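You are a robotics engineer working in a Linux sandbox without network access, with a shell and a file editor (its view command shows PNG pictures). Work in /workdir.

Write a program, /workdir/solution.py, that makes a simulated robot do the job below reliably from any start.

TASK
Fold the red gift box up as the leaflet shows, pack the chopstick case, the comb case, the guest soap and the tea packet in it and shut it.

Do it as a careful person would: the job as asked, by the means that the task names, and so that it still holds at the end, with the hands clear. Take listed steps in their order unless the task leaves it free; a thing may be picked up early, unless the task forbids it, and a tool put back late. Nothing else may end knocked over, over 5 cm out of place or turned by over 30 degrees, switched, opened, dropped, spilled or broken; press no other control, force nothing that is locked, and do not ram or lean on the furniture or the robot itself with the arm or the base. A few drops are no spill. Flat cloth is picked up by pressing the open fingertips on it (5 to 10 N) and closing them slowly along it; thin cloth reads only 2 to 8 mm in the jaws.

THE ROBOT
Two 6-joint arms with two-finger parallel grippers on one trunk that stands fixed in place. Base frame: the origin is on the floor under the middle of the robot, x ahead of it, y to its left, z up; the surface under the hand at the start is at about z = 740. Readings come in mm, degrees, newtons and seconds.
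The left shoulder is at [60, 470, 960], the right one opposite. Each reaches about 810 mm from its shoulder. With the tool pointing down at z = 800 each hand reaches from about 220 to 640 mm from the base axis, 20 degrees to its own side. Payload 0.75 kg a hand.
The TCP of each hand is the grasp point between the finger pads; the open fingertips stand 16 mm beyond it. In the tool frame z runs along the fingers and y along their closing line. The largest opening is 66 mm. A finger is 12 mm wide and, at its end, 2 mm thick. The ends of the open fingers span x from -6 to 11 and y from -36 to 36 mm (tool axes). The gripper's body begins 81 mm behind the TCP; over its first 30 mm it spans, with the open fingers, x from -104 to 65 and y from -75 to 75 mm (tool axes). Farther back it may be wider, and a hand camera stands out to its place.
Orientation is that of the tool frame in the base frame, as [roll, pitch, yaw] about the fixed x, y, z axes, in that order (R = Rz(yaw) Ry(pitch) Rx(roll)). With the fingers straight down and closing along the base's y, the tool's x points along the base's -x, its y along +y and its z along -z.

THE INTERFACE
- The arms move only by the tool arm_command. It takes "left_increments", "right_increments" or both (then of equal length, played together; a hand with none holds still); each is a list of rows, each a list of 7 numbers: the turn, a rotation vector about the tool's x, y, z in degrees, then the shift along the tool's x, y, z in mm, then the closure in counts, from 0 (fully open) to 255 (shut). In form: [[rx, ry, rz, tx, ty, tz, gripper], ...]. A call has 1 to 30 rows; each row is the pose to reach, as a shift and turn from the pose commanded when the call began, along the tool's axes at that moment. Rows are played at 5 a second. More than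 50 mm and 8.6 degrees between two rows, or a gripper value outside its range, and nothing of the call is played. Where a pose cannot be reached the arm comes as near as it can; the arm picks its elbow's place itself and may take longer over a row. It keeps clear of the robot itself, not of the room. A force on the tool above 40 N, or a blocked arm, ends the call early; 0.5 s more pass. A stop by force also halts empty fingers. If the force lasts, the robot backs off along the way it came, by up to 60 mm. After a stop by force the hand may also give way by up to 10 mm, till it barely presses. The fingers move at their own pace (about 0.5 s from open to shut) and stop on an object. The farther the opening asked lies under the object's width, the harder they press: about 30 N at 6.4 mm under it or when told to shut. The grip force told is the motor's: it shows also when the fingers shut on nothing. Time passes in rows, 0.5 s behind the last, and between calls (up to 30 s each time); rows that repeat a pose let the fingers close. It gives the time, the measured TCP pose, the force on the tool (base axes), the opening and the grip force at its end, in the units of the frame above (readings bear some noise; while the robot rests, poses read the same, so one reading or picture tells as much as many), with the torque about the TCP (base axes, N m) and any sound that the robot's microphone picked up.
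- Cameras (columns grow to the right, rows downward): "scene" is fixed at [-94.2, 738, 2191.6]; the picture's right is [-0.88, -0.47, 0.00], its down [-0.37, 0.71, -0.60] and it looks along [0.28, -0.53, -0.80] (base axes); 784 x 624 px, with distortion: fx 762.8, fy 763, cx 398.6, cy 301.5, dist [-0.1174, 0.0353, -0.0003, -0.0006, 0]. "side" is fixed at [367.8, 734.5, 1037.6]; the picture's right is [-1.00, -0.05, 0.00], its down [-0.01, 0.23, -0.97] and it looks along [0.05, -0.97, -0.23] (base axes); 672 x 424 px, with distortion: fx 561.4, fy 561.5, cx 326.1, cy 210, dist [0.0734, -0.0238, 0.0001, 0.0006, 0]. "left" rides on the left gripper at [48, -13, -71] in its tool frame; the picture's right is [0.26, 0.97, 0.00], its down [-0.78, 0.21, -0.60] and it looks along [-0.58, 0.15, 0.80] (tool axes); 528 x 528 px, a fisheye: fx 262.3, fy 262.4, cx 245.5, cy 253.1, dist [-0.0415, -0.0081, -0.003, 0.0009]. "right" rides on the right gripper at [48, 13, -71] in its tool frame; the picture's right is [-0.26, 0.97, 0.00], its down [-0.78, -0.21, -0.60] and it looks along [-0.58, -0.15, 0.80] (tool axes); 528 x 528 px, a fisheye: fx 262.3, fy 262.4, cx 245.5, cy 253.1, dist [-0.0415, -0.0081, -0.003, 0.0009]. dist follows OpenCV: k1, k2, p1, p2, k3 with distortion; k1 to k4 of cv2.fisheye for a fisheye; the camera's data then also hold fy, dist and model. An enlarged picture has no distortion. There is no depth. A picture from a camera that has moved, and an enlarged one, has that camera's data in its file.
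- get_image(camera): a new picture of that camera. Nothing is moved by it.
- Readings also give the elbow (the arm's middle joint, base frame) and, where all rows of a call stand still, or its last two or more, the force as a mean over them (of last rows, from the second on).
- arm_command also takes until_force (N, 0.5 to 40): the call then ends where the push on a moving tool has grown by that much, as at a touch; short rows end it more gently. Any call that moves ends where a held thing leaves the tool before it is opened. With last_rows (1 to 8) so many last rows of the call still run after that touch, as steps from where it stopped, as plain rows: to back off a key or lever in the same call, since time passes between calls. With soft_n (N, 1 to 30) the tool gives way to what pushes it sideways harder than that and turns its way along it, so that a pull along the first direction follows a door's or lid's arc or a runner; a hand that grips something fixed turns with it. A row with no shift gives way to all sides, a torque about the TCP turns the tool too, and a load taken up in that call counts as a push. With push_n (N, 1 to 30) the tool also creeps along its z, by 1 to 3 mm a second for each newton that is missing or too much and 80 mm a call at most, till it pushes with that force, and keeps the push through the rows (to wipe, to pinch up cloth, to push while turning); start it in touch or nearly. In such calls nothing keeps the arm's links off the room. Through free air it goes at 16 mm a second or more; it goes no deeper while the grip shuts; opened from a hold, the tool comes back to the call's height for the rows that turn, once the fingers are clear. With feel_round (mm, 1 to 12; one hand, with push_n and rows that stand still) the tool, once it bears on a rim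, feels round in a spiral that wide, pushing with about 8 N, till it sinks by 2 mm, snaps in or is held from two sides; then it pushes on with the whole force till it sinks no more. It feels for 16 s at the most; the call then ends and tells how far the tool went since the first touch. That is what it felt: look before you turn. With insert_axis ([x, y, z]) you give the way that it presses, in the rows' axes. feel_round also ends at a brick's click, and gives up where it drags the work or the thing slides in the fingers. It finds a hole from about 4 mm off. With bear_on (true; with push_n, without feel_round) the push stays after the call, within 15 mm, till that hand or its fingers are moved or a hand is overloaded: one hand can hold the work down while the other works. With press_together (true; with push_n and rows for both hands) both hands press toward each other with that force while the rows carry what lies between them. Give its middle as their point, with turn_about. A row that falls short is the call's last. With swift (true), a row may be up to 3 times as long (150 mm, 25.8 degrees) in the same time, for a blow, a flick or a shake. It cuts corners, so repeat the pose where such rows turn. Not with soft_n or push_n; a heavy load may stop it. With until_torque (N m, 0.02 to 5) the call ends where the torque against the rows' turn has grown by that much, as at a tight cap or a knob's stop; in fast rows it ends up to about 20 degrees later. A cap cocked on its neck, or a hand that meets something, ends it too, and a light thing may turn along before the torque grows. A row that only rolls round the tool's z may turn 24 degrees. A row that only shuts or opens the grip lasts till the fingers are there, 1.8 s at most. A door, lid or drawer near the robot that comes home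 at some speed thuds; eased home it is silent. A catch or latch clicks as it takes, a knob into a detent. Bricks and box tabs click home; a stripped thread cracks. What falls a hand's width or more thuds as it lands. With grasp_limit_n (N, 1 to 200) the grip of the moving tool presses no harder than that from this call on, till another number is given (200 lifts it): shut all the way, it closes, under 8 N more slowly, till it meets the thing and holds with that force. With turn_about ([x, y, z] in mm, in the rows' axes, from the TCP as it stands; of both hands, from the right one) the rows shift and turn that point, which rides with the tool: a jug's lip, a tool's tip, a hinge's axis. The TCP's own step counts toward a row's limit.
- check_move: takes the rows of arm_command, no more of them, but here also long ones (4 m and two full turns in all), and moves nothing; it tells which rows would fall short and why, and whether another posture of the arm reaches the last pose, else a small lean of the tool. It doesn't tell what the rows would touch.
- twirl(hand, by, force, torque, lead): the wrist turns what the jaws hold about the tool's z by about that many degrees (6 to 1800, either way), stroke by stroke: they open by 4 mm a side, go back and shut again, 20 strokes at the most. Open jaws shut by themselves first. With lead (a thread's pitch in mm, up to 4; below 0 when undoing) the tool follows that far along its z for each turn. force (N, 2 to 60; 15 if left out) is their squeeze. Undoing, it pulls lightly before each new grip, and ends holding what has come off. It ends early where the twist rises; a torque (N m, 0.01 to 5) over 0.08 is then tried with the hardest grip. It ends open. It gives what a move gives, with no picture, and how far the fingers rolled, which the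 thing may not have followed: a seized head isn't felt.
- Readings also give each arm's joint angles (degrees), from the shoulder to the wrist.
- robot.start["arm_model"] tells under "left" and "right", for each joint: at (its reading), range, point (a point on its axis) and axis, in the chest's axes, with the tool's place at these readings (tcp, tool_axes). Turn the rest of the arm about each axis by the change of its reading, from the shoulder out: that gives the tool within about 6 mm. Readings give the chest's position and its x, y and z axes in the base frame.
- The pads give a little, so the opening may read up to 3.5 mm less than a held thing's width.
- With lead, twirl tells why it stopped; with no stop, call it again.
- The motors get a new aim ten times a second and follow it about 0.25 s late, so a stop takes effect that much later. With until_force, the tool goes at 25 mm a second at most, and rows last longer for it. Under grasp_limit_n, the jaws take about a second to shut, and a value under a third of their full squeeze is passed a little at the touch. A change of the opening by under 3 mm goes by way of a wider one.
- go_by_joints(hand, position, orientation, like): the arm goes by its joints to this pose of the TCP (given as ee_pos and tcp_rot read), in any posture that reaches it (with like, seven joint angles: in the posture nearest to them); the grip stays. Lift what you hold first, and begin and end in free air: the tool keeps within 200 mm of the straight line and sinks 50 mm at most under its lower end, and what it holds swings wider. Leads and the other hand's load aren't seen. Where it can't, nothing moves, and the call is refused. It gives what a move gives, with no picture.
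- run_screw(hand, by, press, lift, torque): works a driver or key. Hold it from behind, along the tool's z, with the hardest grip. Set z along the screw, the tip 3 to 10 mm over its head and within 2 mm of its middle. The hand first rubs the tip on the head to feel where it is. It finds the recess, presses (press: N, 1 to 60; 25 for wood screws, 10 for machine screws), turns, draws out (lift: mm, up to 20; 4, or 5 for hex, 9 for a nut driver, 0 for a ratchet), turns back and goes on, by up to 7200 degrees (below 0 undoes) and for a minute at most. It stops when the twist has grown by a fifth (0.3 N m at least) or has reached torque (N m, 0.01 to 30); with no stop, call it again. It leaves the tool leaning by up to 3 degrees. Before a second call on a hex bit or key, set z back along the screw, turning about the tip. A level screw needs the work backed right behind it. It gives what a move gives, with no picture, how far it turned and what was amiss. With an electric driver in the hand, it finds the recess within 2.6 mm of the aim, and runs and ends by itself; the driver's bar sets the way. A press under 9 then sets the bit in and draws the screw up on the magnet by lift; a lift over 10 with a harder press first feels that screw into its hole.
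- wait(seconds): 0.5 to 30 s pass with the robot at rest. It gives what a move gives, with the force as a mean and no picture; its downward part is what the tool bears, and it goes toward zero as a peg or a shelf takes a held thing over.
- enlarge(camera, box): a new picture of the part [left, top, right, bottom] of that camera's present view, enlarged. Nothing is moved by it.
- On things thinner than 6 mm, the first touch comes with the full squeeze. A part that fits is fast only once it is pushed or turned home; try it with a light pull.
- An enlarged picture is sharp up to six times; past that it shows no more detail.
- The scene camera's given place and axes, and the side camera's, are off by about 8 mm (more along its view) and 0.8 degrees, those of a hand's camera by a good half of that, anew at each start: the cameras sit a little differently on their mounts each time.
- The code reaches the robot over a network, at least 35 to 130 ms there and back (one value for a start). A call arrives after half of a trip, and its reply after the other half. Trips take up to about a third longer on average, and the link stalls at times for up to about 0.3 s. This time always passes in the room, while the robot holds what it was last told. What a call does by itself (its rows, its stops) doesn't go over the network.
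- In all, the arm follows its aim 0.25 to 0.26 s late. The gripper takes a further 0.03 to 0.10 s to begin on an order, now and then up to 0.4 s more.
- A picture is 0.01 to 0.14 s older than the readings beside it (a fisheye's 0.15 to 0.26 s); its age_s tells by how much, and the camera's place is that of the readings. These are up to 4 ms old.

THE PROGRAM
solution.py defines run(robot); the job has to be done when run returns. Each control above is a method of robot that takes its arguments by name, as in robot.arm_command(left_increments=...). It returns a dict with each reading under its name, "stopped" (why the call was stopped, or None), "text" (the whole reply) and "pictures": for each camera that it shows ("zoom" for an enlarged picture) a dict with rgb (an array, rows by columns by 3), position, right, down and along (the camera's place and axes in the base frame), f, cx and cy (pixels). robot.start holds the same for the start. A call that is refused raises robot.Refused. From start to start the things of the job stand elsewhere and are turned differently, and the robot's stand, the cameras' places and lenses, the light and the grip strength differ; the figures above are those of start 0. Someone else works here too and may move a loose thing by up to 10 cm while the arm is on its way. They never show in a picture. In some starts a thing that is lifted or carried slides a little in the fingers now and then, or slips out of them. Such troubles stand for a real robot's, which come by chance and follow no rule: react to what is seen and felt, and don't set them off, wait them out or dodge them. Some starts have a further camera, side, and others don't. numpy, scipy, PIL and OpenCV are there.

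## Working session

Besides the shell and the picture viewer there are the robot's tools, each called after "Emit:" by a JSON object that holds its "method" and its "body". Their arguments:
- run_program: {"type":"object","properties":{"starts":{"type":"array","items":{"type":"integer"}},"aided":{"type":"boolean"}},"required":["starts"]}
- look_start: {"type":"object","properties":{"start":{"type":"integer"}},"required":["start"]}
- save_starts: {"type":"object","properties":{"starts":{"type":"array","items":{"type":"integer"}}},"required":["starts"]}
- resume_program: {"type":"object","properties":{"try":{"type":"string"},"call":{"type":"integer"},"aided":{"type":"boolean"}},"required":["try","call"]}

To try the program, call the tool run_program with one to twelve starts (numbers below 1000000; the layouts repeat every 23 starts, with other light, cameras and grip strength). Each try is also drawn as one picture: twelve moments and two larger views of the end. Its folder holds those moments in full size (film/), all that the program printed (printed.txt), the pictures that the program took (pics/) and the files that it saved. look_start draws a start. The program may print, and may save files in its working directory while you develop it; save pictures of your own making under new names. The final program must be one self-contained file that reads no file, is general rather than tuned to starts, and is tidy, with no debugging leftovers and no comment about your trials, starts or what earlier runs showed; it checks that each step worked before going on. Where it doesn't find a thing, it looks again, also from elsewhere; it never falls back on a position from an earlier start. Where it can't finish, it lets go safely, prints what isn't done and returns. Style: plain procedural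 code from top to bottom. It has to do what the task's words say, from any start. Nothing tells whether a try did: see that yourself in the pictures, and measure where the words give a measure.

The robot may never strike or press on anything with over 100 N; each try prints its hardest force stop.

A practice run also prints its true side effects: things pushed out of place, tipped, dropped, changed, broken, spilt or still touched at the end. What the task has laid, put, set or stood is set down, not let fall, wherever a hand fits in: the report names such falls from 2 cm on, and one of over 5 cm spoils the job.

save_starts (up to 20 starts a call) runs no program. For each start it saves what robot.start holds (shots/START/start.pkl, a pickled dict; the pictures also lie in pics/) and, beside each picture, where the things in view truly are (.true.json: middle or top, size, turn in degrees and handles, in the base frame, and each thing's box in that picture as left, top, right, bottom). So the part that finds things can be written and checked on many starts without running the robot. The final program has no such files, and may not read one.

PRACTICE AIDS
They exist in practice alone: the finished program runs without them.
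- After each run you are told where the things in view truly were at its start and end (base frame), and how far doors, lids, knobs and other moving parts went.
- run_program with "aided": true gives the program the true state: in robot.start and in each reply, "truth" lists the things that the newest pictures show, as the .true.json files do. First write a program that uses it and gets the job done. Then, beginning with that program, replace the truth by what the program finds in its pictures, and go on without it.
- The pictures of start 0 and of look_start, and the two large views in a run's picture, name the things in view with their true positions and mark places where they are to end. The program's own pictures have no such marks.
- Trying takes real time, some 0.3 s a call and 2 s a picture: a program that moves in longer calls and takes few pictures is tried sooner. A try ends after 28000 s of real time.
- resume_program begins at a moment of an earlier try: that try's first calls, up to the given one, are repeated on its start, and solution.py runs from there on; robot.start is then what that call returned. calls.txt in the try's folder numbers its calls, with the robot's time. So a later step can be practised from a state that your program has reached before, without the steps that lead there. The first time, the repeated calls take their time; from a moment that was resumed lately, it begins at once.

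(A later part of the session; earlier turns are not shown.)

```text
truly, parts that move: red gift box left front ear turns from 90 (shut) to 0 (open) degrees: -0 at the start, -7.2 to 0.1 on the way, -0.8 at the end; red gift box left outer wall turns from 90 (shut) to 0 (open) degrees: 0 at the start, -0.2 to 1.9 on the way, 0.1 at the end; red gift box left wall top turns from 90 (shut) to 0 (open) degrees: 0 at the start, -0.8 to 0.5 on the way, -0.8 at the end; red gift box left inner wall turns from 90 (shut) to 0 (open) degrees: 0 at the start, 0 to 1.3 on the way, 0.8 at the end; red gift box right back ear turns from 90 (shut) to 0 (open) degrees: 0 at the start, -1.1 to 0.2 on the way, -1 at the end; red gift box front wall turns from 90 (shut) to 0 (open) degrees: 0 at the start, 0 to 144.2 on the way, 85 at the end; red gift box right lid wing turns from 90 (shut) to 0 (open) degrees: 0 at the start, 0 to 1.4 on the way, 1.2 at the end; red gift box left back ear turns from 90 (shut) to 0 (open) degrees: 0 at the start, -9 to 0.4 on the way, -0.9 at the end
FAILED in fold_left_ears 188 Stopped('stopped in row 8 (right hand): the force on the tool passed its limit at 40 N (the readings are from after the stop); the commanded pose is now the measured one')

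start 35: the program ran to its end; ended at 1005 s after 535 calls; force stops 0; side effects: none; picture: runs/059_start35/film.png
truly, at the start (base frame, mm): red gift box middle [349.0, -140.0, 741.0], turned -58.0 degrees; chopstick case middle [331.0, 254.0, 748.0], turned -126.0 degrees; red gift box inside top [352.0, -138.0, 742.0], turned -58.0 degrees; comb case middle [529.0, -472.0, 748.0], turned 103.0 degrees; guest soap middle [525.0, 131.0, 749.0], turned 24.0 degrees; tea packet middle [389.0, -413.0, 749.0], turned 62.0 degrees; red gift box left back ear middle [354.0, 9.0, 741.0], turned to 0.0 degrees (shut 90.0, open 0.0); red gift box left outer wall middle [280.0, -30.0, 741.0], turned to 0.0 degrees (shut 90.0, open 0.0); red gift box left wall top middle [264.0, -4.0, 741.0], turned to 0.0 degrees (shut 90.0, open 0.0); red gift box left lid wing middle [433.0, 47.0, 741.0], turned to 0.0 degrees (shut 90.0, open 0.0); red gift box left inner wall middle [248.0, 22.0, 741.0], turned to 0.0 degrees (shut 90.0, open 0.0); red gift box back wall middle [420.0, -95.0, 741.0], turned to -0.0 degrees (shut 90.0, open 0.0); red gift box right inner wall middle [449.0, -302.0, 741.0], turned to 0.0 degrees (shut 90.0, open 0.0); red gift box lid middle [491.0, -51.0, 741.0], turned to -0.0 degrees (shut 90.0, open 0.0); red gift box right wall top middle [433.0, -276.0, 741.0], turned to 0.0 degrees (shut 90.0, open 0.0); red gift box left front ear middle [213.0, -79.0, 741.0], turned to -0.0 degrees (shut 90.0, open 0.0)
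truly, at the end (base frame, mm): red gift box middle [325.0, -42.0, 741.0], turned -81.0 degrees; chopstick case middle [313.0, -38.0, 768.0], turned 101.0 degrees; red gift box inside top [329.0, -41.0, 742.0], turned -81.0 degrees; comb case middle [330.0, -40.0, 750.0], turned -169.0 degrees; guest soap middle [336.0, 9.0, 751.0], turned 2.0 degrees; tea packet middle [330.0, -93.0, 751.0], turned -170.0 degrees; red gift box left lid wing middle [305.0, 69.0, 806.0], turned to -22.7 degrees (shut 90.0, open 0.0); red gift box right wall top middle [341.0, -139.0, 798.0], turned to 90.4 degrees (shut 90.0, open 0.0); red gift box left wall top middle [309.0, 56.0, 798.0], turned to 92.7 degrees (shut 90.0, open 0.0); red gift box right front ear middle [308.0, -144.0, 770.0], turned to 89.5 degrees (shut 90.0, open 0.0); red gift box left front ear middle [276.0, 50.0, 770.0], turned to 89.4 degrees (shut 90.0, open 0.0); red gift box right lid wing middle [338.0, -134.0, 777.0], turned to 89.2 degrees (shut 90.0, open 0.0); red gift box right outer wall middle [341.0, -141.0, 770.0], turned to 89.5 degrees (shut 90.0, open 0.0); red gift box left outer wall middle [309.0, 58.0, 770.0], turned to 89.5 degrees (shut 90.0, open 0.0); red gift box right inner wall middle [341.0, -136.0, 770.0], turned to 89.2 degrees (shut 90.0, open 0.0); red gift box left inner wall middle [310.0, 53.0, 770.0], turned to 86.5 degrees (shut 90.0, open 0.0)
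truly, parts that move: red gift box left back ear turns from 90 (shut) to 0 (open) degrees: 0 at the start, -12.3 to 151.1 on the way, 89.5 at the end; red gift box left outer wall turns from 90 (shut) to 0 (open) degrees: 0 at the start, -0.1 to 90.3 on the way, 89.5 at the end; red gift box left wall top turns from 90 (shut) to 0 (open) degrees: 0 at the start, -0.2 to 121.4 on the way, 92.7 at the end; red gift box left lid wing turns from 90 (shut) to 0 (open) degrees: 0 at the start, -22.7 to 55.2 on the way, -22.7 at the end; red gift box left inner wall turns from 90 (shut) to 0 (open) degrees: 0 at the start, 0 to 106.6 on the way, 86.5 at the end; red gift box back wall turns from 90 (shut) to 0 (open) degrees: -0 at the start, -0.8 to 91.4 on the way, 91.3 at the end; red gift box right inner wall turns from 90 (shut) to 0 (open) degrees: 0 at the start, 0 to 104.2 on the way, 89.2 at the end; red gift box lid turns from 90 (shut) to 0 (open) degrees: -0 at the start, -7 to 88.7 on the way, 88.6 at the end
DONE 1004

start 37: the program ran to its end; ended at 93 s after 68 calls; force stops 0; side effects: none; picture: runs/059_start37/film.png
truly, at the start (base frame, mm): red gift box middle [356.0, -157.0, 741.0], turned -120.0 degrees; chopstick case middle [342.0, 232.0, 748.0], turned 162.0 degrees; red gift box inside top [360.0, -159.0, 742.0], turned -120.0 degrees; comb case middle [288.0, -518.0, 748.0], turned 76.0 degrees; guest soap middle [573.0, 113.0, 749.0], turned -30.0 degrees; tea packet middle [578.0, -415.0, 749.0], turned 36.0 degrees; red gift box left front ear middle [346.0, -9.0, 741.0], turned to -0.0 degrees (shut 90.0, open 0.0); red gift box front wall middle [284.0, -115.0, 741.0], turned to 0.0 degrees (shut 90.0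, open 0.0); red gift box left outer wall middle [421.0, -44.0, 741.0], turned to 0.0 degrees (shut 90.0, open 0.0); red gift box left wall top middle [436.0, -18.0, 741.0], turned to 0.0 degrees (shut 90.0, open 0.0); red gift box left inner wall middle [452.0, 9.0, 741.0], turned to 0.0 degrees (shut 90.0, open 0.0); red gift box right front ear middle [223.0, -222.0, 741.0], turned to -0.0 degrees (shut 90.0, open 0.0); red gift box left back ear middle [490.0, -91.0, 741.0], turned to 0.0 degrees (shut 90.0, open 0.0); red gift box back wall middle [430.0, -199.0, 741.0], turned to -0.0 degrees (shut 90.0, open 0.0); red gift box right outer wall middle [292.0, -269.0, 741.0], turned to 0.0 degrees (shut 90.0, open 0.0); red gift box right wall top middle [276.0, -296.0, 741.0], turned to 0.0 degrees (shut 90.0, open 0.0)
truly, at the end (base frame, mm): red gift box middle [358.0, -158.0, 741.0], turned -120.0 degrees; chopstick case middle [342.0, 232.0, 748.0], turned 162.0 degrees; red gift box inside top [362.0, -160.0, 742.0], turned -120.0 degrees; comb case middle [288.0, -518.0, 748.0], turned 76.0 degrees; guest soap middle [573.0, 113.0, 749.0], turned -30.0 degrees; tea packet middle [578.0, -415.0, 749.0], turned 36.0 degrees; knurled post middle [325.0, 345.0, 780.0], turned 90.0 degrees; red gift box right inner wall middle [263.0, -323.0, 741.0], turned to -0.0 degrees (shut 90.0, open 0.0); red gift box right wall top middle [278.0, -297.0, 741.0], turned to -0.0 degrees (shut 90.0, open 0.0); knurled post middle [415.0, 345.0, 780.0], turned 90.0 degrees; numeral rail middle [300.0, 540.0, 758.0], turned -90.0 degrees; red gift box right outer wall middle [294.0, -270.0, 741.0], turned to 0.0 degrees (shut 90.0, open 0.0); red gift box right back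 ear middle [369.0, -306.0, 741.0], turned to 0.0 degrees (shut 90.0, open 0.0); red gift box right front ear middle [225.0, -224.0, 741.0], turned to 0.0 degrees (shut 90.0, open 0.0); red gift box right lid wing middle [449.0, -341.0, 741.0], turned to 0.1 degrees (shut 90.0, open 0.0); price stand base middle [425.0, 540.0, 751.0], turned -90.0 degrees
truly, parts that move: red gift box left front ear turns from 90 (shut) to 0 (open) degrees: -0 at the start, -0 to -0 on the way, 0 at the end; red gift box front wall turns from 90 (shut) to 0 (open) degrees: 0 at the start, 0 to 0.1 on the way, 0.1 at the end; red gift box left outer wall turns from 90 (shut) to 0 (open) degrees: 0 at the start, 0 to 0.2 on the way, 0.2 at the end; red gift box left wall top turns from 90 (shut) to 0 (open) degrees: 0 at the start, 0 to 0 on the way, -0 at the end; red gift box left inner wall turns from 90 (shut) to 0 (open) degrees: 0 at the start, 0 to 0 on the way, -0 at the end; red gift box right front ear turns from 90 (shut) to 0 (open) degrees: -0 at the start, -0 to -0 on the way, 0 at the end; red gift box left back ear turns from 90 (shut) to 0 (open) degrees: 0 at the start, 0 to 0 on the way, 0 at the end; red gift box back wall turns from 90 (shut) to 0 (open) degrees: -0 at the start, -0 to -0 on the way, -0 at the end
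FAILED in place_blank 64 Failed('the left hand cannot reach [432. -50. 765.]')

start 40: the program ran to its end; ended at 493 s after 281 calls; force stops 0; side effects: gift box is still touched; gift box front is still touched; picture: runs/059_start40/film.png
truly, at the start (base frame, mm): red gift box middle [377.0, -44.0, 741.0], turned -111.0 degrees; chopstick case middle [419.0, 248.0, 748.0], turned -123.0 degrees; red gift box inside top [381.0, -45.0, 742.0], turned -111.0 degrees; comb case middle [341.0, -398.0, 748.0], turned -85.0 degrees; guest soap middle [535.0, 134.0, 749.0], turned -54.0 degrees; tea packet middle [544.0, -312.0, 749.0], turned 7.0 degrees; red gift box left front ear middle [344.0, 101.0, 741.0], turned to -0.0 degrees (shut 90.0, open 0.0); red gift box left outer wall middle [424.0, 77.0, 741.0], turned to 0.0 degrees (shut 90.0, open 0.0); red gift box left wall top middle [435.0, 106.0, 741.0], turned to 0.0 degrees (shut 90.0, open 0.0); red gift box front wall middle [299.0, -14.0, 741.0], turned to 0.0 degrees (shut 90.0, open 0.0); red gift box left inner wall middle [446.0, 134.0, 741.0], turned to 0.0 degrees (shut 90.0, open 0.0); red gift box right back ear middle [410.0, -188.0, 741.0], turned to 0.0 degrees (shut 90.0, open 0.0); red gift box left back ear middle [499.0, 41.0, 741.0], turned to 0.0 degrees (shut 90.0, open 0.0); red gift box right wall top middle [320.0, -193.0, 741.0], turned to 0.0 degrees (shut 90.0, open 0.0); red gift box right lid wing middle [495.0, -211.0, 741.0], turned to 0.0 degrees (shut 90.0, open 0.0); red gift box right outer wall middle [331.0, -165.0, 741.0], turned to 0.0 degrees (shut 90.0, open 0.0)
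truly, at the end (base frame, mm): red gift box middle [390.0, -93.0, 741.0], turned -95.0 degrees; chopstick case middle [419.0, 248.0, 748.0], turned -123.0 degrees; red gift box inside top [394.0, -94.0, 742.0], turned -95.0 degrees; comb case middle [341.0, -398.0, 748.0], turned -85.0 degrees; guest soap middle [536.0, 136.0, 749.0], turned -57.0 degrees; tea packet middle [544.0, -312.0, 749.0], turned 7.0 degrees; red gift box left front ear middle [362.0, 9.0, 771.0], turned to 88.0 degrees (shut 90.0, open 0.0); red gift box left outer wall middle [400.0, 36.0, 741.0], turned to 0.1 degrees (shut 90.0, open 0.0); red gift box left back ear middle [433.0, 6.0, 771.0], turned to 80.0 degrees (shut 90.0, open 0.0); red gift box right front ear middle [320.0, -211.0, 768.0], turned to -0.7 degrees (shut 90.0, open 0.0); red gift box left wall top middle [403.0, 67.0, 741.0], turned to 0.1 degrees (shut 90.0, open 0.0); red gift box right outer wall middle [380.0, -222.0, 741.0], turned to 0.5 degrees (shut 90.0, open 0.0); red gift box front wall middle [330.0, -88.0, 769.0], turned to 81.1 degrees (shut 90.0, open 0.0); red gift box right wall top middle [377.0, -253.0, 743.0], turned to 34.4 degrees (shut 90.0, open 0.0); red gift box left inner wall middle [405.0, 97.0, 741.0], turned to 0.1 degrees (shut 90.0, open 0.0); red gift box right back ear middle [440.0, -221.0, 768.0], turned to -1.0 degrees (shut 90.0, open 0.0)
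truly, parts that move: red gift box left front ear turns from 90 (shut) to 0 (open) degrees: -0 at the start, -6.4 to 148 on the way, 88 at the end; red gift box left outer wall turns from 90 (shut) to 0 (open) degrees: 0 at the start, -0.1 to 1.9 on the way, 0.1 at the end; red gift box left wall top turns from 90 (shut) to 0 (open) degrees: 0 at the start, -0.1 to 0.7 on the way, 0.1 at the end; red gift box front wall turns from 90 (shut) to 0 (open) degrees: 0 at the start, 0 to 143.5 on the way, 81.1 at the end; red gift box left inner wall turns from 90 (shut) to 0 (open) degrees: 0 at the start, 0 to 0.5 on the way, 0.1 at the end; red gift box right back ear turns from 90 (shut) to 0 (open) degrees: 0 at the start, -1.2 to 0.1 on the way, -1 at the end; red gift box left back ear turns from 90 (shut) to 0 (open) degrees: 0 at the start, -12.2 to 135.5 on the way, 80 at the end; red gift box right wall top turns from 90 (shut) to 0 (open) degrees: 0 at the start, 0 to 63.8 on the way, 34.4 at the end
FAILED in roll_left 277 Failed('the left side wall did not click home')

start 41: the program ran to its end; ended at 509 s after 290 calls; force stops 0; side effects: gift box is still touched; gift box left inner is still touched; picture: runs/059_start41/film.png
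truly, at the start (base frame, mm): red gift box middle [355.0, -90.0, 741.0], turned -119.0 degrees; chopstick case middle [388.0, 246.0, 748.0], turned 0.0 degrees; red gift box inside top [359.0, -92.0, 742.0], turned -119.0 degrees; comb case middle [558.0, -391.0, 748.0], turned 171.0 degrees; guest soap middle [577.0, 145.0, 749.0], turned -137.0 degrees; tea packet middle [335.0, -456.0, 749.0], turned -17.0 degrees; red gift box right lid wing middle [448.0, -272.0, 741.0], turned to 0.0 degrees (shut 90.0, open 0.0); red gift box right back ear middle [368.0, -238.0, 741.0], turned to 0.0 degrees (shut 90.0, open 0.0); red gift box lid middle [502.0, -172.0, 741.0], turned to -0.0 degrees (shut 90.0, open 0.0); red gift box tuck flap middle [572.0, -211.0, 741.0], turned to -0.0 degrees (shut 90.0, open 0.0); red gift box right inner wall middle [263.0, -257.0, 741.0], turned to 0.0 degrees (shut 90.0, open 0.0); red gift box right wall top middle [277.0, -230.0, 741.0], turned to 0.0 degrees (shut 90.0, open 0.0); red gift box right outer wall middle [292.0, -203.0, 741.0], turned to 0.0 degrees (shut 90.0, open 0.0); red gift box back wall middle [429.0, -131.0, 741.0], turned to -0.0 degrees (shut 90.0, open 0.0); red gift box left front ear middle [343.0, 58.0, 741.0], turned to -0.0 degrees (shut 90.0, open 0.0); red gift box front wall middle [282.0, -49.0, 741.0], turned to 0.0 degrees (shut 90.0, open 0.0)
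truly, at the end (base frame, mm): red gift box middle [381.0, -92.0, 741.0], turned -90.0 degrees; chopstick case middle [388.0, 246.0, 748.0], turned 0.0 degrees; red gift box inside top [385.0, -92.0, 742.0], turned -90.0 degrees; comb case middle [558.0, -391.0, 748.0], turned 171.0 degrees; guest soap middle [577.0, 145.0, 749.0], turned -137.0 degrees; tea packet middle [335.0, -456.0, 749.0], turned -17.0 degrees; red gift box left outer wall middle [380.0, 9.0, 770.0], turned to 90.0 degrees (shut 90.0, open 0.0); red gift box left inner wall middle [380.0, 1.0, 773.0], turned to 122.2 degrees (shut 90.0, open 0.0); red gift box left front ear middle [345.0, 7.0, 771.0], turned to 89.6 degrees (shut 90.0, open 0.0); red gift box left wall top middle [380.0, 7.0, 800.0], turned to 48.7 degrees (shut 90.0, open 0.0); red gift box left back ear middle [414.0, 7.0, 770.0], turned to 89.6 degrees (shut 90.0, open 0.0); red gift box right front ear middle [322.0, -215.0, 768.0], turned to -0.6 degrees (shut 90.0, open 0.0); red gift box front wall middle [321.0, -92.0, 769.0], turned to 82.5 degrees (shut 90.0, open 0.0); red gift box right outer wall middle [382.0, -221.0, 741.0], turned to 0.2 degrees (shut 90.0, open 0.0); red gift box right wall top middle [382.0, -252.0, 743.0], turned to 33.2 degrees (shut 90.0, open 0.0); red gift box right back ear middle [441.0, -214.0, 768.0], turned to -1.0 degrees (shut 90.0, open 0.0)
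truly, parts that move: red gift box right lid wing turns from 90 (shut) to 0 (open) degrees: 0 at the start, 0 to 1.5 on the way, 0.8 at the end; red gift box right back ear turns from 90 (shut) to 0 (open) degrees: 0 at the start, -1.2 to 0.1 on the way, -1 at the end; red gift box lid turns from 90 (shut) to 0 (open) degrees: -0 at the start, -0 to 16.9 on the way, 4 at the end; red gift box tuck flap turns from 90 (shut) to 0 (open) degrees: -0 at the start, -0 to -0 on the way, -0 at the end; red gift box right inner wall turns from 90 (shut) to 0 (open) degrees: 0 at the start, 0 to 27.3 on the way, 10.9 at the end; red gift box right wall top turns from 90 (shut) to 0 (open) degrees: 0 at the start, 0 to 64.1 on the way, 33.2 at the end; red gift box right outer wall turns from 90 (shut) to 0 (open) degrees: 0 at the start, 0 to 11.1 on the way, 0.2 at the end; red gift box back wall turns from 90 (shut) to 0 (open) degrees: -0 at the start, -0.8 to 85.9 on the way, 84.8 at the end
FAILED in roll_left 286 Failed('the left side wall did not click home')

start 44: the program ran to its end; ended at 351 s after 196 calls; force stops 1, the hardest at 40 N; side effects: gift box is still touched; picture: runs/059_start44/film.png
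truly, at the start (base frame, mm): red gift box middle [362.0, -182.0, 741.0], turned -57.0 degrees; chopstick case middle [386.0, 152.0, 748.0], turned 177.0 degrees; red gift box inside top [366.0, -180.0, 742.0], turned -57.0 degrees; comb case middle [308.0, -419.0, 748.0], turned -32.0 degrees; guest soap middle [333.0, 262.0, 749.0], turned -5.0 degrees; tea packet middle [590.0, -396.0, 749.0], turned 65.0 degrees; red gift box right front ear middle [361.0, -331.0, 741.0], turned to -0.0 degrees (shut 90.0, open 0.0); red gift box right outer wall middle [434.0, -291.0, 741.0], turned to 0.0 degrees (shut 90.0, open 0.0); red gift box right wall top middle [451.0, -316.0, 741.0], turned to 0.0 degrees (shut 90.0, open 0.0); red gift box left back ear middle [364.0, -34.0, 741.0], turned to 0.0 degrees (shut 90.0, open 0.0); red gift box front wall middle [292.0, -229.0, 741.0], turned to 0.0 degrees (shut 90.0, open 0.0); red gift box right inner wall middle [467.0, -342.0, 741.0], turned to 0.0 degrees (shut 90.0, open 0.0); red gift box left lid wing middle [441.0, 6.0, 741.0], turned to 0.0 degrees (shut 90.0, open 0.0); red gift box left wall top middle [274.0, -49.0, 741.0], turned to 0.0 degrees (shut 90.0, open 0.0); red gift box left inner wall middle [257.0, -23.0, 741.0], turned to 0.0 degrees (shut 90.0, open 0.0); red gift box left outer wall middle [291.0, -74.0, 741.0], turned to 0.0 degrees (shut 90.0, open 0.0)
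truly, at the end (base frame, mm): red gift box middle [387.0, -96.0, 741.0], turned -89.0 degrees; chopstick case middle [386.0, 152.0, 748.0], turned 177.0 degrees; red gift box inside top [391.0, -96.0, 742.0], turned -89.0 degrees; comb case middle [308.0, -419.0, 748.0], turned -32.0 degrees; guest soap middle [333.0, 262.0, 749.0], turned -5.0 degrees; tea packet middle [590.0, -396.0, 749.0], turned 65.0 degrees; red gift box left back ear middle [457.0, 27.0, 764.0], turned to -1.5 degrees (shut 90.0, open 0.0); red gift box right front ear middle [329.0, -220.0, 768.0], turned to -1.0 degrees (shut 90.0, open 0.0); red gift box right outer wall middle [389.0, -226.0, 741.0], turned to 0.0 degrees (shut 90.0, open 0.0); red gift box left wall top middle [386.0, 64.0, 741.0], turned to 0.0 degrees (shut 90.0, open 0.0); red gift box front wall middle [328.0, -97.0, 769.0], turned to 83.4 degrees (shut 90.0, open 0.0); red gift box left outer wall middle [386.0, 33.0, 741.0], turned to 0.0 degrees (shut 90.0, open 0.0); red gift box left lid wing middle [502.0, 19.0, 838.0], turned to -1.3 degrees (shut 90.0, open 0.0); red gift box left inner wall middle [386.0, 94.0, 741.0], turned to 0.4 degrees (shut 90.0, open 0.0); red gift box right wall top middle [389.0, -256.0, 742.0], turned to 32.9 degrees (shut 90.0, open 0.0); red gift box right inner wall middle [389.0, -279.0, 763.0], turned to 10.0 degrees (shut 90.0, open 0.0)
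truly, parts that move: red gift box right front ear turns from 90 (shut) to 0 (open) degrees: -0 at the start, -3.4 to -0 on the way, -1 at the end; red gift box right outer wall turns from 90 (shut) to 0 (open) degrees: 0 at the start, 0 to 11.5 on the way, 0 at the end; red gift box right wall top turns from 90 (shut) to 0 (open) degrees: 0 at the start, 0 to 63.2 on the way, 32.9 at the end; red gift box left back ear turns from 90 (shut) to 0 (open) degrees: 0 at the start, -12 to 0.3 on the way, -1.5 at the end; red gift box front wall turns from 90 (shut) to 0 (open) degrees: 0 at the start, 0 to 140.5 on the way, 83.4 at the end; red gift box right inner wall turns from 90 (shut) to 0 (open) degrees: 0 at the start, 0 to 24.7 on the way, 10 at the end; red gift box left lid wing turns from 90 (shut) to 0 (open) degrees: 0 at the start, -1.5 to 0.3 on the way, -1.3 at the end; red gift box left wall top turns from 90 (shut) to 0 (open) degrees: 0 at the start, 0 to 0.7 on the way, 0 at the end
FAILED in fold_left_ears 192 Stopped('stopped in row 9 (right hand): the force on the tool passed its limit at 40 N (the readings are from after the stop); the commanded pose is now the measured one')

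start 45: the program ran to its end; ended at 799 s after 459 calls; force stops 0; side effects: gift box right side is still touched; gift box right inner is still touched; picture: runs/059_start45/film.png
truly, at the start (base frame, mm): red gift box middle [370.0, -95.0, 741.0], turned -59.0 degrees; chopstick case middle [339.0, 176.0, 748.0], turned 7.0 degrees; red gift box inside top [374.0, -93.0, 742.0], turned -59.0 degrees; comb case middle [590.0, -310.0, 748.0], turned -53.0 degrees; guest soap middle [451.0, 260.0, 749.0], turned -89.0 degrees; tea packet middle [350.0, -512.0, 749.0], turned 3.0 degrees; red gift box left back ear middle [378.0, 53.0, 741.0], turned to 0.0 degrees (shut 90.0, open 0.0); red gift box left wall top middle [287.0, 42.0, 741.0], turned to 0.0 degrees (shut 90.0, open 0.0); red gift box left outer wall middle [303.0, 16.0, 741.0], turned to 0.0 degrees (shut 90.0, open 0.0); red gift box left inner wall middle [272.0, 68.0, 741.0], turned to 0.0 degrees (shut 90.0, open 0.0); red gift box left lid wing middle [457.0, 90.0, 741.0], turned to 0.0 degrees (shut 90.0, open 0.0); red gift box left front ear middle [236.0, -33.0, 741.0], turned to -0.0 degrees (shut 90.0, open 0.0); red gift box back wall middle [443.0, -52.0, 741.0], turned to -0.0 degrees (shut 90.0, open 0.0); red gift box right front ear middle [363.0, -243.0, 741.0], turned to -0.0 degrees (shut 90.0, open 0.0); red gift box lid middle [514.0, -9.0, 741.0], turned to -0.0 degrees (shut 90.0, open 0.0); red gift box right inner wall middle [469.0, -258.0, 741.0], turned to 0.0 degrees (shut 90.0, open 0.0)
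truly, at the end (base frame, mm): red gift box middle [347.0, -53.0, 741.0], turned -89.0 degrees; chopstick case middle [332.0, -52.0, 768.0], turned 90.0 degrees; red gift box inside top [351.0, -53.0, 742.0], turned -89.0 degrees; comb case middle [354.0, -50.0, 750.0], turned 179.0 degrees; guest soap middle [344.0, 3.0, 751.0], turned 0.0 degrees; tea packet middle [342.0, -107.0, 751.0], turned -179.0 degrees; red gift box right front ear middle [314.0, -152.0, 770.0], turned to 89.6 degrees (shut 90.0, open 0.0); red gift box right wall top middle [348.0, -151.0, 798.0], turned to 90.9 degrees (shut 90.0, open 0.0); red gift box right inner wall middle [348.0, -149.0, 770.0], turned to 89.6 degrees (shut 90.0, open 0.0); red gift box right outer wall middle [348.0, -154.0, 770.0], turned to 90.0 degrees (shut 90.0, open 0.0); red gift box front wall middle [288.0, -54.0, 769.0], turned to 85.4 degrees (shut 90.0, open 0.0); red gift box right back ear middle [431.0, -175.0, 746.0], turned to 0.2 degrees (shut 90.0, open 0.0); red gift box left wall top middle [345.0, 46.0, 798.0], turned to 91.2 degrees (shut 90.0, open 0.0); red gift box left front ear middle [312.0, 45.0, 770.0], turned to 89.5 degrees (shut 90.0, open 0.0); red gift box back wall middle [431.0, -52.0, 746.0], turned to 9.6 degrees (shut 90.0, open 0.0); red gift box left outer wall middle [345.0, 48.0, 770.0], turned to 89.5 degrees (shut 90.0, open 0.0)
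truly, parts that move: red gift box left back ear turns from 90 (shut) to 0 (open) degrees: 0 at the start, -0.3 to 1.3 on the way, 0 at the end; red gift box left wall top turns from 90 (shut) to 0 (open) degrees: 0 at the start, -0.6 to 126.2 on the way, 91.2 at the end; red gift box left outer wall turns from 90 (shut) to 0 (open) degrees: 0 at the start, -0.1 to 90.9 on the way, 89.5 at the end; red gift box left inner wall turns from 90 (shut) to 0 (open) degrees: 0 at the start, 0 to 107.1 on the way, 89 at the end; red gift box left lid wing turns from 90 (shut) to 0 (open) degrees: 0 at the start, 0 to 0.4 on the way, 0.2 at the end; red gift box left front ear turns from 90 (shut) to 0 (open) degrees: -0 at the start, -9.4 to 146 on the way, 89.5 at the end; red gift box back wall turns from 90 (shut) to 0 (open) degrees: -0 at the start, -0.8 to 73.2 on the way, 9.6 at the end; red gift box right front ear turns from 90 (shut) to 0 (open) degrees: -0 at the start, -9.4 to 150.6 on the way, 89.6 at the end
FAILED in fold_tuck 455 Failed('the left hand cannot reach [594. 101. 823.]')

start 29: the program ran to its end; ended at 515 s after 283 calls; force stops 0; side effects: gift box is still touched; gift box left side is still touched; gift box left inner is still touched; picture: runs/059_start29/film.png
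truly, at the start (base frame, mm): red gift box middle [325.0, -95.0, 741.0], turned -87.0 degrees; chopstick case middle [380.0, 208.0, 748.0], turned 61.0 degrees; red gift box inside top [329.0, -95.0, 742.0], turned -87.0 degrees; comb case middle [463.0, -514.0, 748.0], turned -70.0 degrees; guest soap middle [544.0, 100.0, 749.0], turned -96.0 degrees; tea packet middle [552.0, -351.0, 749.0], turned 0.0 degrees; red gift box right wall top middle [334.0, -255.0, 741.0], turned to 0.0 degrees (shut 90.0, open 0.0); red gift box right inner wall middle [335.0, -285.0, 741.0], turned to 0.0 degrees (shut 90.0, open 0.0); red gift box right outer wall middle [332.0, -224.0, 741.0], turned to 0.0 degrees (shut 90.0, open 0.0); red gift box left outer wall middle [318.0, 34.0, 741.0], turned to 0.0 degrees (shut 90.0, open 0.0); red gift box left front ear middle [235.0, 23.0, 741.0], turned to -0.0 degrees (shut 90.0, open 0.0); red gift box right front ear middle [249.0, -222.0, 741.0], turned to -0.0 degrees (shut 90.0, open 0.0); red gift box left wall top middle [316.0, 65.0, 741.0], turned to 0.0 degrees (shut 90.0, open 0.0); red gift box right back ear middle [414.0, -213.0, 741.0], turned to 0.0 degrees (shut 90.0, open 0.0); red gift box left inner wall middle [314.0, 96.0, 741.0], turned to 0.0 degrees (shut 90.0, open 0.0); red gift box front wall middle [241.0, -99.0, 741.0], turned to 0.0 degrees (shut 90.0, open 0.0)
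truly, at the end (base frame, mm): red gift box middle [384.0, -97.0, 741.0], turned -87.0 degrees; chopstick case middle [380.0, 208.0, 748.0], turned 61.0 degrees; red gift box inside top [388.0, -97.0, 742.0], turned -87.0 degrees; comb case middle [463.0, -514.0, 748.0], turned -70.0 degrees; guest soap middle [544.0, 100.0, 749.0], turned -96.0 degrees; tea packet middle [552.0, -351.0, 749.0], turned 0.0 degrees; red gift box left outer wall middle [379.0, 3.0, 770.0], turned to 90.0 degrees (shut 90.0, open 0.0); red gift box left inner wall middle [379.0, -6.0, 774.0], turned to 122.5 degrees (shut 90.0, open 0.0); red gift box left front ear middle [344.0, -1.0, 771.0], turned to 89.5 degrees (shut 90.0, open 0.0); red gift box left wall top middle [379.0, 1.0, 800.0], turned to 46.3 degrees (shut 90.0, open 0.0); red gift box left back ear middle [413.0, 3.0, 770.0], turned to 89.6 degrees (shut 90.0, open 0.0); red gift box right front ear middle [331.0, -223.0, 768.0], turned to -0.6 degrees (shut 90.0, open 0.0); red gift box right outer wall middle [391.0, -227.0, 741.0], turned to 0.2 degrees (shut 90.0, open 0.0); red gift box front wall middle [325.0, -101.0, 769.0], turned to 83.1 degrees (shut 90.0, open 0.0); red gift box right wall top middle [392.0, -257.0, 742.0], turned to 31.6 degrees (shut 90.0, open 0.0); red gift box right back ear middle [449.0, -217.0, 768.0], turned to -0.9 degrees (shut 90.0, open 0.0)
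truly, parts that move: red gift box right wall top turns from 90 (shut) to 0 (open) degrees: 0 at the start, 0 to 62.3 on the way, 31.6 at the end; red gift box right inner wall turns from 90 (shut) to 0 (open) degrees: 0 at the start, 0 to 25.9 on the way, 11 at the end; red gift box right outer wall turns from 90 (shut) to 0 (open) degrees: 0 at the start, -0.1 to 8.5 on the way, 0.2 at the end; red gift box left outer wall turns from 90 (shut) to 0 (open) degrees: 0 at the start, -0.3 to 90.4 on the way, 90 at the end; red gift box left front ear turns from 90 (shut) to 0 (open) degrees: -0 at the start, -9.5 to 150.9 on the way, 89.5 at the end; red gift box right front ear turns from 90 (shut) to 0 (open) degrees: -0 at the start, -9.5 to -0 on the way, -0.6 at the end; red gift box left wall top turns from 90 (shut) to 0 (open) degrees: 0 at the start, -1.4 to 55.4 on the way, 46.3 at the end; red gift box right back ear turns from 90 (shut) to 0 (open) degrees: 0 at the start, -1.1 to 0.3 on the way, -0.9 at the end
FAILED in roll_left 279 Failed('the left side wall did not click home')

start 39: the program ran to its end; ended at 510 s after 284 calls; force stops 0; side effects: gift box is still touched; gift box left side is still touched; gift box left inner is still touched; picture: runs/059_start39/film.png
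truly, at the start (base frame, mm): red gift box middle [351.0, -118.0, 741.0], turned -98.0 degrees; chopstick case middle [579.0, 137.0, 748.0], turned -126.0 degrees; red gift box inside top [355.0, -119.0, 742.0], turned -98.0 degrees; comb case middle [437.0, -411.0, 748.0], turned 9.0 degrees; guest soap middle [293.0, 176.0, 749.0], turned 155.0 degrees; tea packet middle [473.0, -508.0, 749.0], turned 62.0 degrees; red gift box left front ear middle [287.0, 16.0, 741.0], turned to -0.0 degrees (shut 90.0, open 0.0); red gift box left outer wall middle [370.0, 10.0, 741.0], turned to 0.0 degrees (shut 90.0, open 0.0); red gift box left wall top middle [374.0, 40.0, 741.0], turned to 0.0 degrees (shut 90.0, open 0.0); red gift box right back ear middle [415.0, -252.0, 741.0], turned to 0.0 degrees (shut 90.0, open 0.0); red gift box front wall middle [268.0, -106.0, 741.0], turned to 0.0 degrees (shut 90.0, open 0.0); red gift box right lid wing middle [502.0, -256.0, 741.0], turned to 0.0 degrees (shut 90.0, open 0.0); red gift box right inner wall middle [323.0, -307.0, 741.0], turned to 0.0 degrees (shut 90.0, open 0.0); red gift box left inner wall middle [379.0, 70.0, 741.0], turned to 0.0 degrees (shut 90.0, open 0.0); red gift box right wall top middle [327.0, -277.0, 741.0], turned to 0.0 degrees (shut 90.0, open 0.0); red gift box right outer wall middle [332.0, -246.0, 741.0], turned to 0.0 degrees (shut 90.0, open 0.0)
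truly, at the end (base frame, mm): red gift box middle [378.0, -96.0, 741.0], turned -90.0 degrees; chopstick case middle [579.0, 137.0, 748.0], turned -126.0 degrees; red gift box inside top [382.0, -96.0, 742.0], turned -90.0 degrees; comb case middle [437.0, -411.0, 748.0], turned 9.0 degrees; guest soap middle [293.0, 176.0, 749.0], turned 155.0 degrees; tea packet middle [473.0, -508.0, 749.0], turned 62.0 degrees; red gift box left outer wall middle [379.0, 4.0, 770.0], turned to 90.0 degrees (shut 90.0, open 0.0); red gift box left inner wall middle [379.0, -4.0, 774.0], turned to 122.8 degrees (shut 90.0, open 0.0); red gift box left front ear middle [344.0, 2.0, 771.0], turned to 89.6 degrees (shut 90.0, open 0.0); red gift box left wall top middle [379.0, 3.0, 800.0], turned to 46.1 degrees (shut 90.0, open 0.0); red gift box left back ear middle [413.0, 2.0, 770.0], turned to 89.6 degrees (shut 90.0, open 0.0); red gift box right front ear middle [318.0, -219.0, 768.0], turned to -0.7 degrees (shut 90.0, open 0.0); red gift box right outer wall middle [377.0, -226.0, 741.0], turned to 0.2 degrees (shut 90.0, open 0.0); red gift box front wall middle [319.0, -96.0, 769.0], turned to 83.1 degrees (shut 90.0, open 0.0); red gift box right wall top middle [377.0, -256.0, 743.0], turned to 31.9 degrees (shut 90.0, open 0.0); red gift box right back ear middle [436.0, -220.0, 768.0], turned to -0.9 degrees (shut 90.0, open 0.0)
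truly, parts that move: red gift box left front ear turns from 90 (shut) to 0 (open) degrees: -0 at the start, -7.3 to 148.1 on the way, 89.6 at the end; red gift box left outer wall turns from 90 (shut) to 0 (open) degrees: 0 at the start, -0.2 to 90.4 on the way, 90 at the end; red gift box left wall top turns from 90 (shut) to 0 (open) degrees: 0 at the start, -0.7 to 55.5 on the way, 46.1 at the end; red gift box right back ear turns from 90 (shut) to 0 (open) degrees: 0 at the start, -1.2 to 0.1 on the way, -0.9 at the end; red gift box front wall turns from 90 (shut) to 0 (open) degrees: 0 at the start, 0 to 144.3 on the way, 83.1 at the end; red gift box right lid wing turns from 90 (shut) to 0 (open) degrees: 0 at the start, 0 to 1.4 on the way, 0.9 at the end; red gift box right inner wall turns from 90 (shut) to 0 (open) degrees: 0 at the start, 0 to 28.5 on the way, 11.6 at the end; red gift box left inner wall turns from 90 (shut) to 0 (open) degrees: 0 at the start, 0 to 132.9 on the way, 122.8 at the end
FAILED in roll_left 280 Failed('the left side wall did not click home')

start 24: the program ran to its end; ended at 502 s after 283 calls; force stops 0; side effects: gift box is still touched; gift box left side is still touched; picture: runs/059_start24/film.png
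truly, at the start (base frame, mm): red gift box middle [371.0, -160.0, 741.0], turned -95.0 degrees; chopstick case middle [406.0, 178.0, 748.0], turned -20.0 degrees; red gift box inside top [375.0, -160.0, 742.0], turned -95.0 degrees; comb case middle [572.0, -459.0, 748.0], turned -76.0 degrees; guest soap middle [341.0, 293.0, 749.0], turned 175.0 degrees; tea packet middle [559.0, -361.0, 749.0], turned 176.0 degrees; red gift box right outer wall middle [360.0, -289.0, 741.0], turned to 0.0 degrees (shut 90.0, open 0.0); red gift box right wall top middle [358.0, -320.0, 741.0], turned to 0.0 degrees (shut 90.0, open 0.0); red gift box left inner wall middle [388.0, 30.0, 741.0], turned to 0.0 degrees (shut 90.0, open 0.0); red gift box right front ear middle [278.0, -276.0, 741.0], turned to -0.0 degrees (shut 90.0, open 0.0); red gift box right inner wall middle [355.0, -350.0, 741.0], turned to 0.0 degrees (shut 90.0, open 0.0); red gift box left wall top middle [385.0, 0.0, 741.0], turned to 0.0 degrees (shut 90.0, open 0.0); red gift box right back ear middle [443.0, -290.0, 741.0], turned to 0.0 degrees (shut 90.0, open 0.0); red gift box left outer wall middle [382.0, -31.0, 741.0], turned to 0.0 degrees (shut 90.0, open 0.0); red gift box left front ear middle [299.0, -30.0, 741.0], turned to -0.0 degrees (shut 90.0, open 0.0); red gift box front wall middle [287.0, -153.0, 741.0], turned to 0.0 degrees (shut 90.0, open 0.0)
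truly, at the end (base frame, mm): red gift box middle [383.0, -101.0, 741.0], turned -89.0 degrees; chopstick case middle [406.0, 178.0, 748.0], turned -20.0 degrees; red gift box inside top [387.0, -101.0, 742.0], turned -89.0 degrees; comb case middle [572.0, -459.0, 748.0], turned -76.0 degrees; guest soap middle [341.0, 293.0, 749.0], turned 175.0 degrees; tea packet middle [559.0, -361.0, 749.0], turned 176.0 degrees; red gift box left inner wall middle [382.0, -5.0, 771.0], turned to 98.3 degrees (shut 90.0, open 0.0); red gift box left outer wall middle [382.0, 0.0, 770.0], turned to 89.7 degrees (shut 90.0, open 0.0); red gift box left front ear middle [347.0, -3.0, 771.0], turned to 89.6 degrees (shut 90.0, open 0.0); red gift box left wall top middle [382.0, -3.0, 798.0], turned to 80.9 degrees (shut 90.0, open 0.0); red gift box right front ear middle [324.0, -225.0, 768.0], turned to -0.6 degrees (shut 90.0, open 0.0); red gift box right outer wall middle [384.0, -231.0, 741.0], turned to 0.3 degrees (shut 90.0, open 0.0); red gift box front wall middle [324.0, -102.0, 769.0], turned to 83.5 degrees (shut 90.0, open 0.0); red gift box left back ear middle [450.0, 22.0, 765.0], turned to -0.8 degrees (shut 90.0, open 0.0); red gift box right wall top middle [384.0, -261.0, 743.0], turned to 32.1 degrees (shut 90.0, open 0.0); red gift box right inner wall middle [384.0, -283.0, 763.0], turned to 10.8 degrees (shut 90.0, open 0.0)
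truly, parts that move: red gift box right outer wall turns from 90 (shut) to 0 (open) degrees: 0 at the start, -0.1 to 9.5 on the way, 0.3 at the end; red gift box right wall top turns from 90 (shut) to 0 (open) degrees: 0 at the start, 0 to 61.7 on the way, 32.1 at the end; red gift box left inner wall turns from 90 (shut) to 0 (open) degrees: 0 at the start, 0 to 109.1 on the way, 98.3 at the end; red gift box right front ear turns from 90 (shut) to 0 (open) degrees: -0 at the start, -8.7 to -0 on the way, -0.6 at the end; red gift box right inner wall turns from 90 (shut) to 0 (open) degrees: 0 at the start, 0 to 27.2 on the way, 10.8 at the end; red gift box left wall top turns from 90 (shut) to 0 (open) degrees: 0 at the start, -0.3 to 127.9 on the way, 80.9 at the end; red gift box right back ear turns from 90 (shut) to 0 (open) degrees: 0 at the start, -1.2 to 0.1 on the way, -1 at the end; red gift box left outer wall turns from 90 (shut) to 0 (open) degrees: 0 at the start, -0.1 to 93.6 on the way, 89.7 at the end
FAILED in roll_left 279 Failed('the left side wall did not click home')
```

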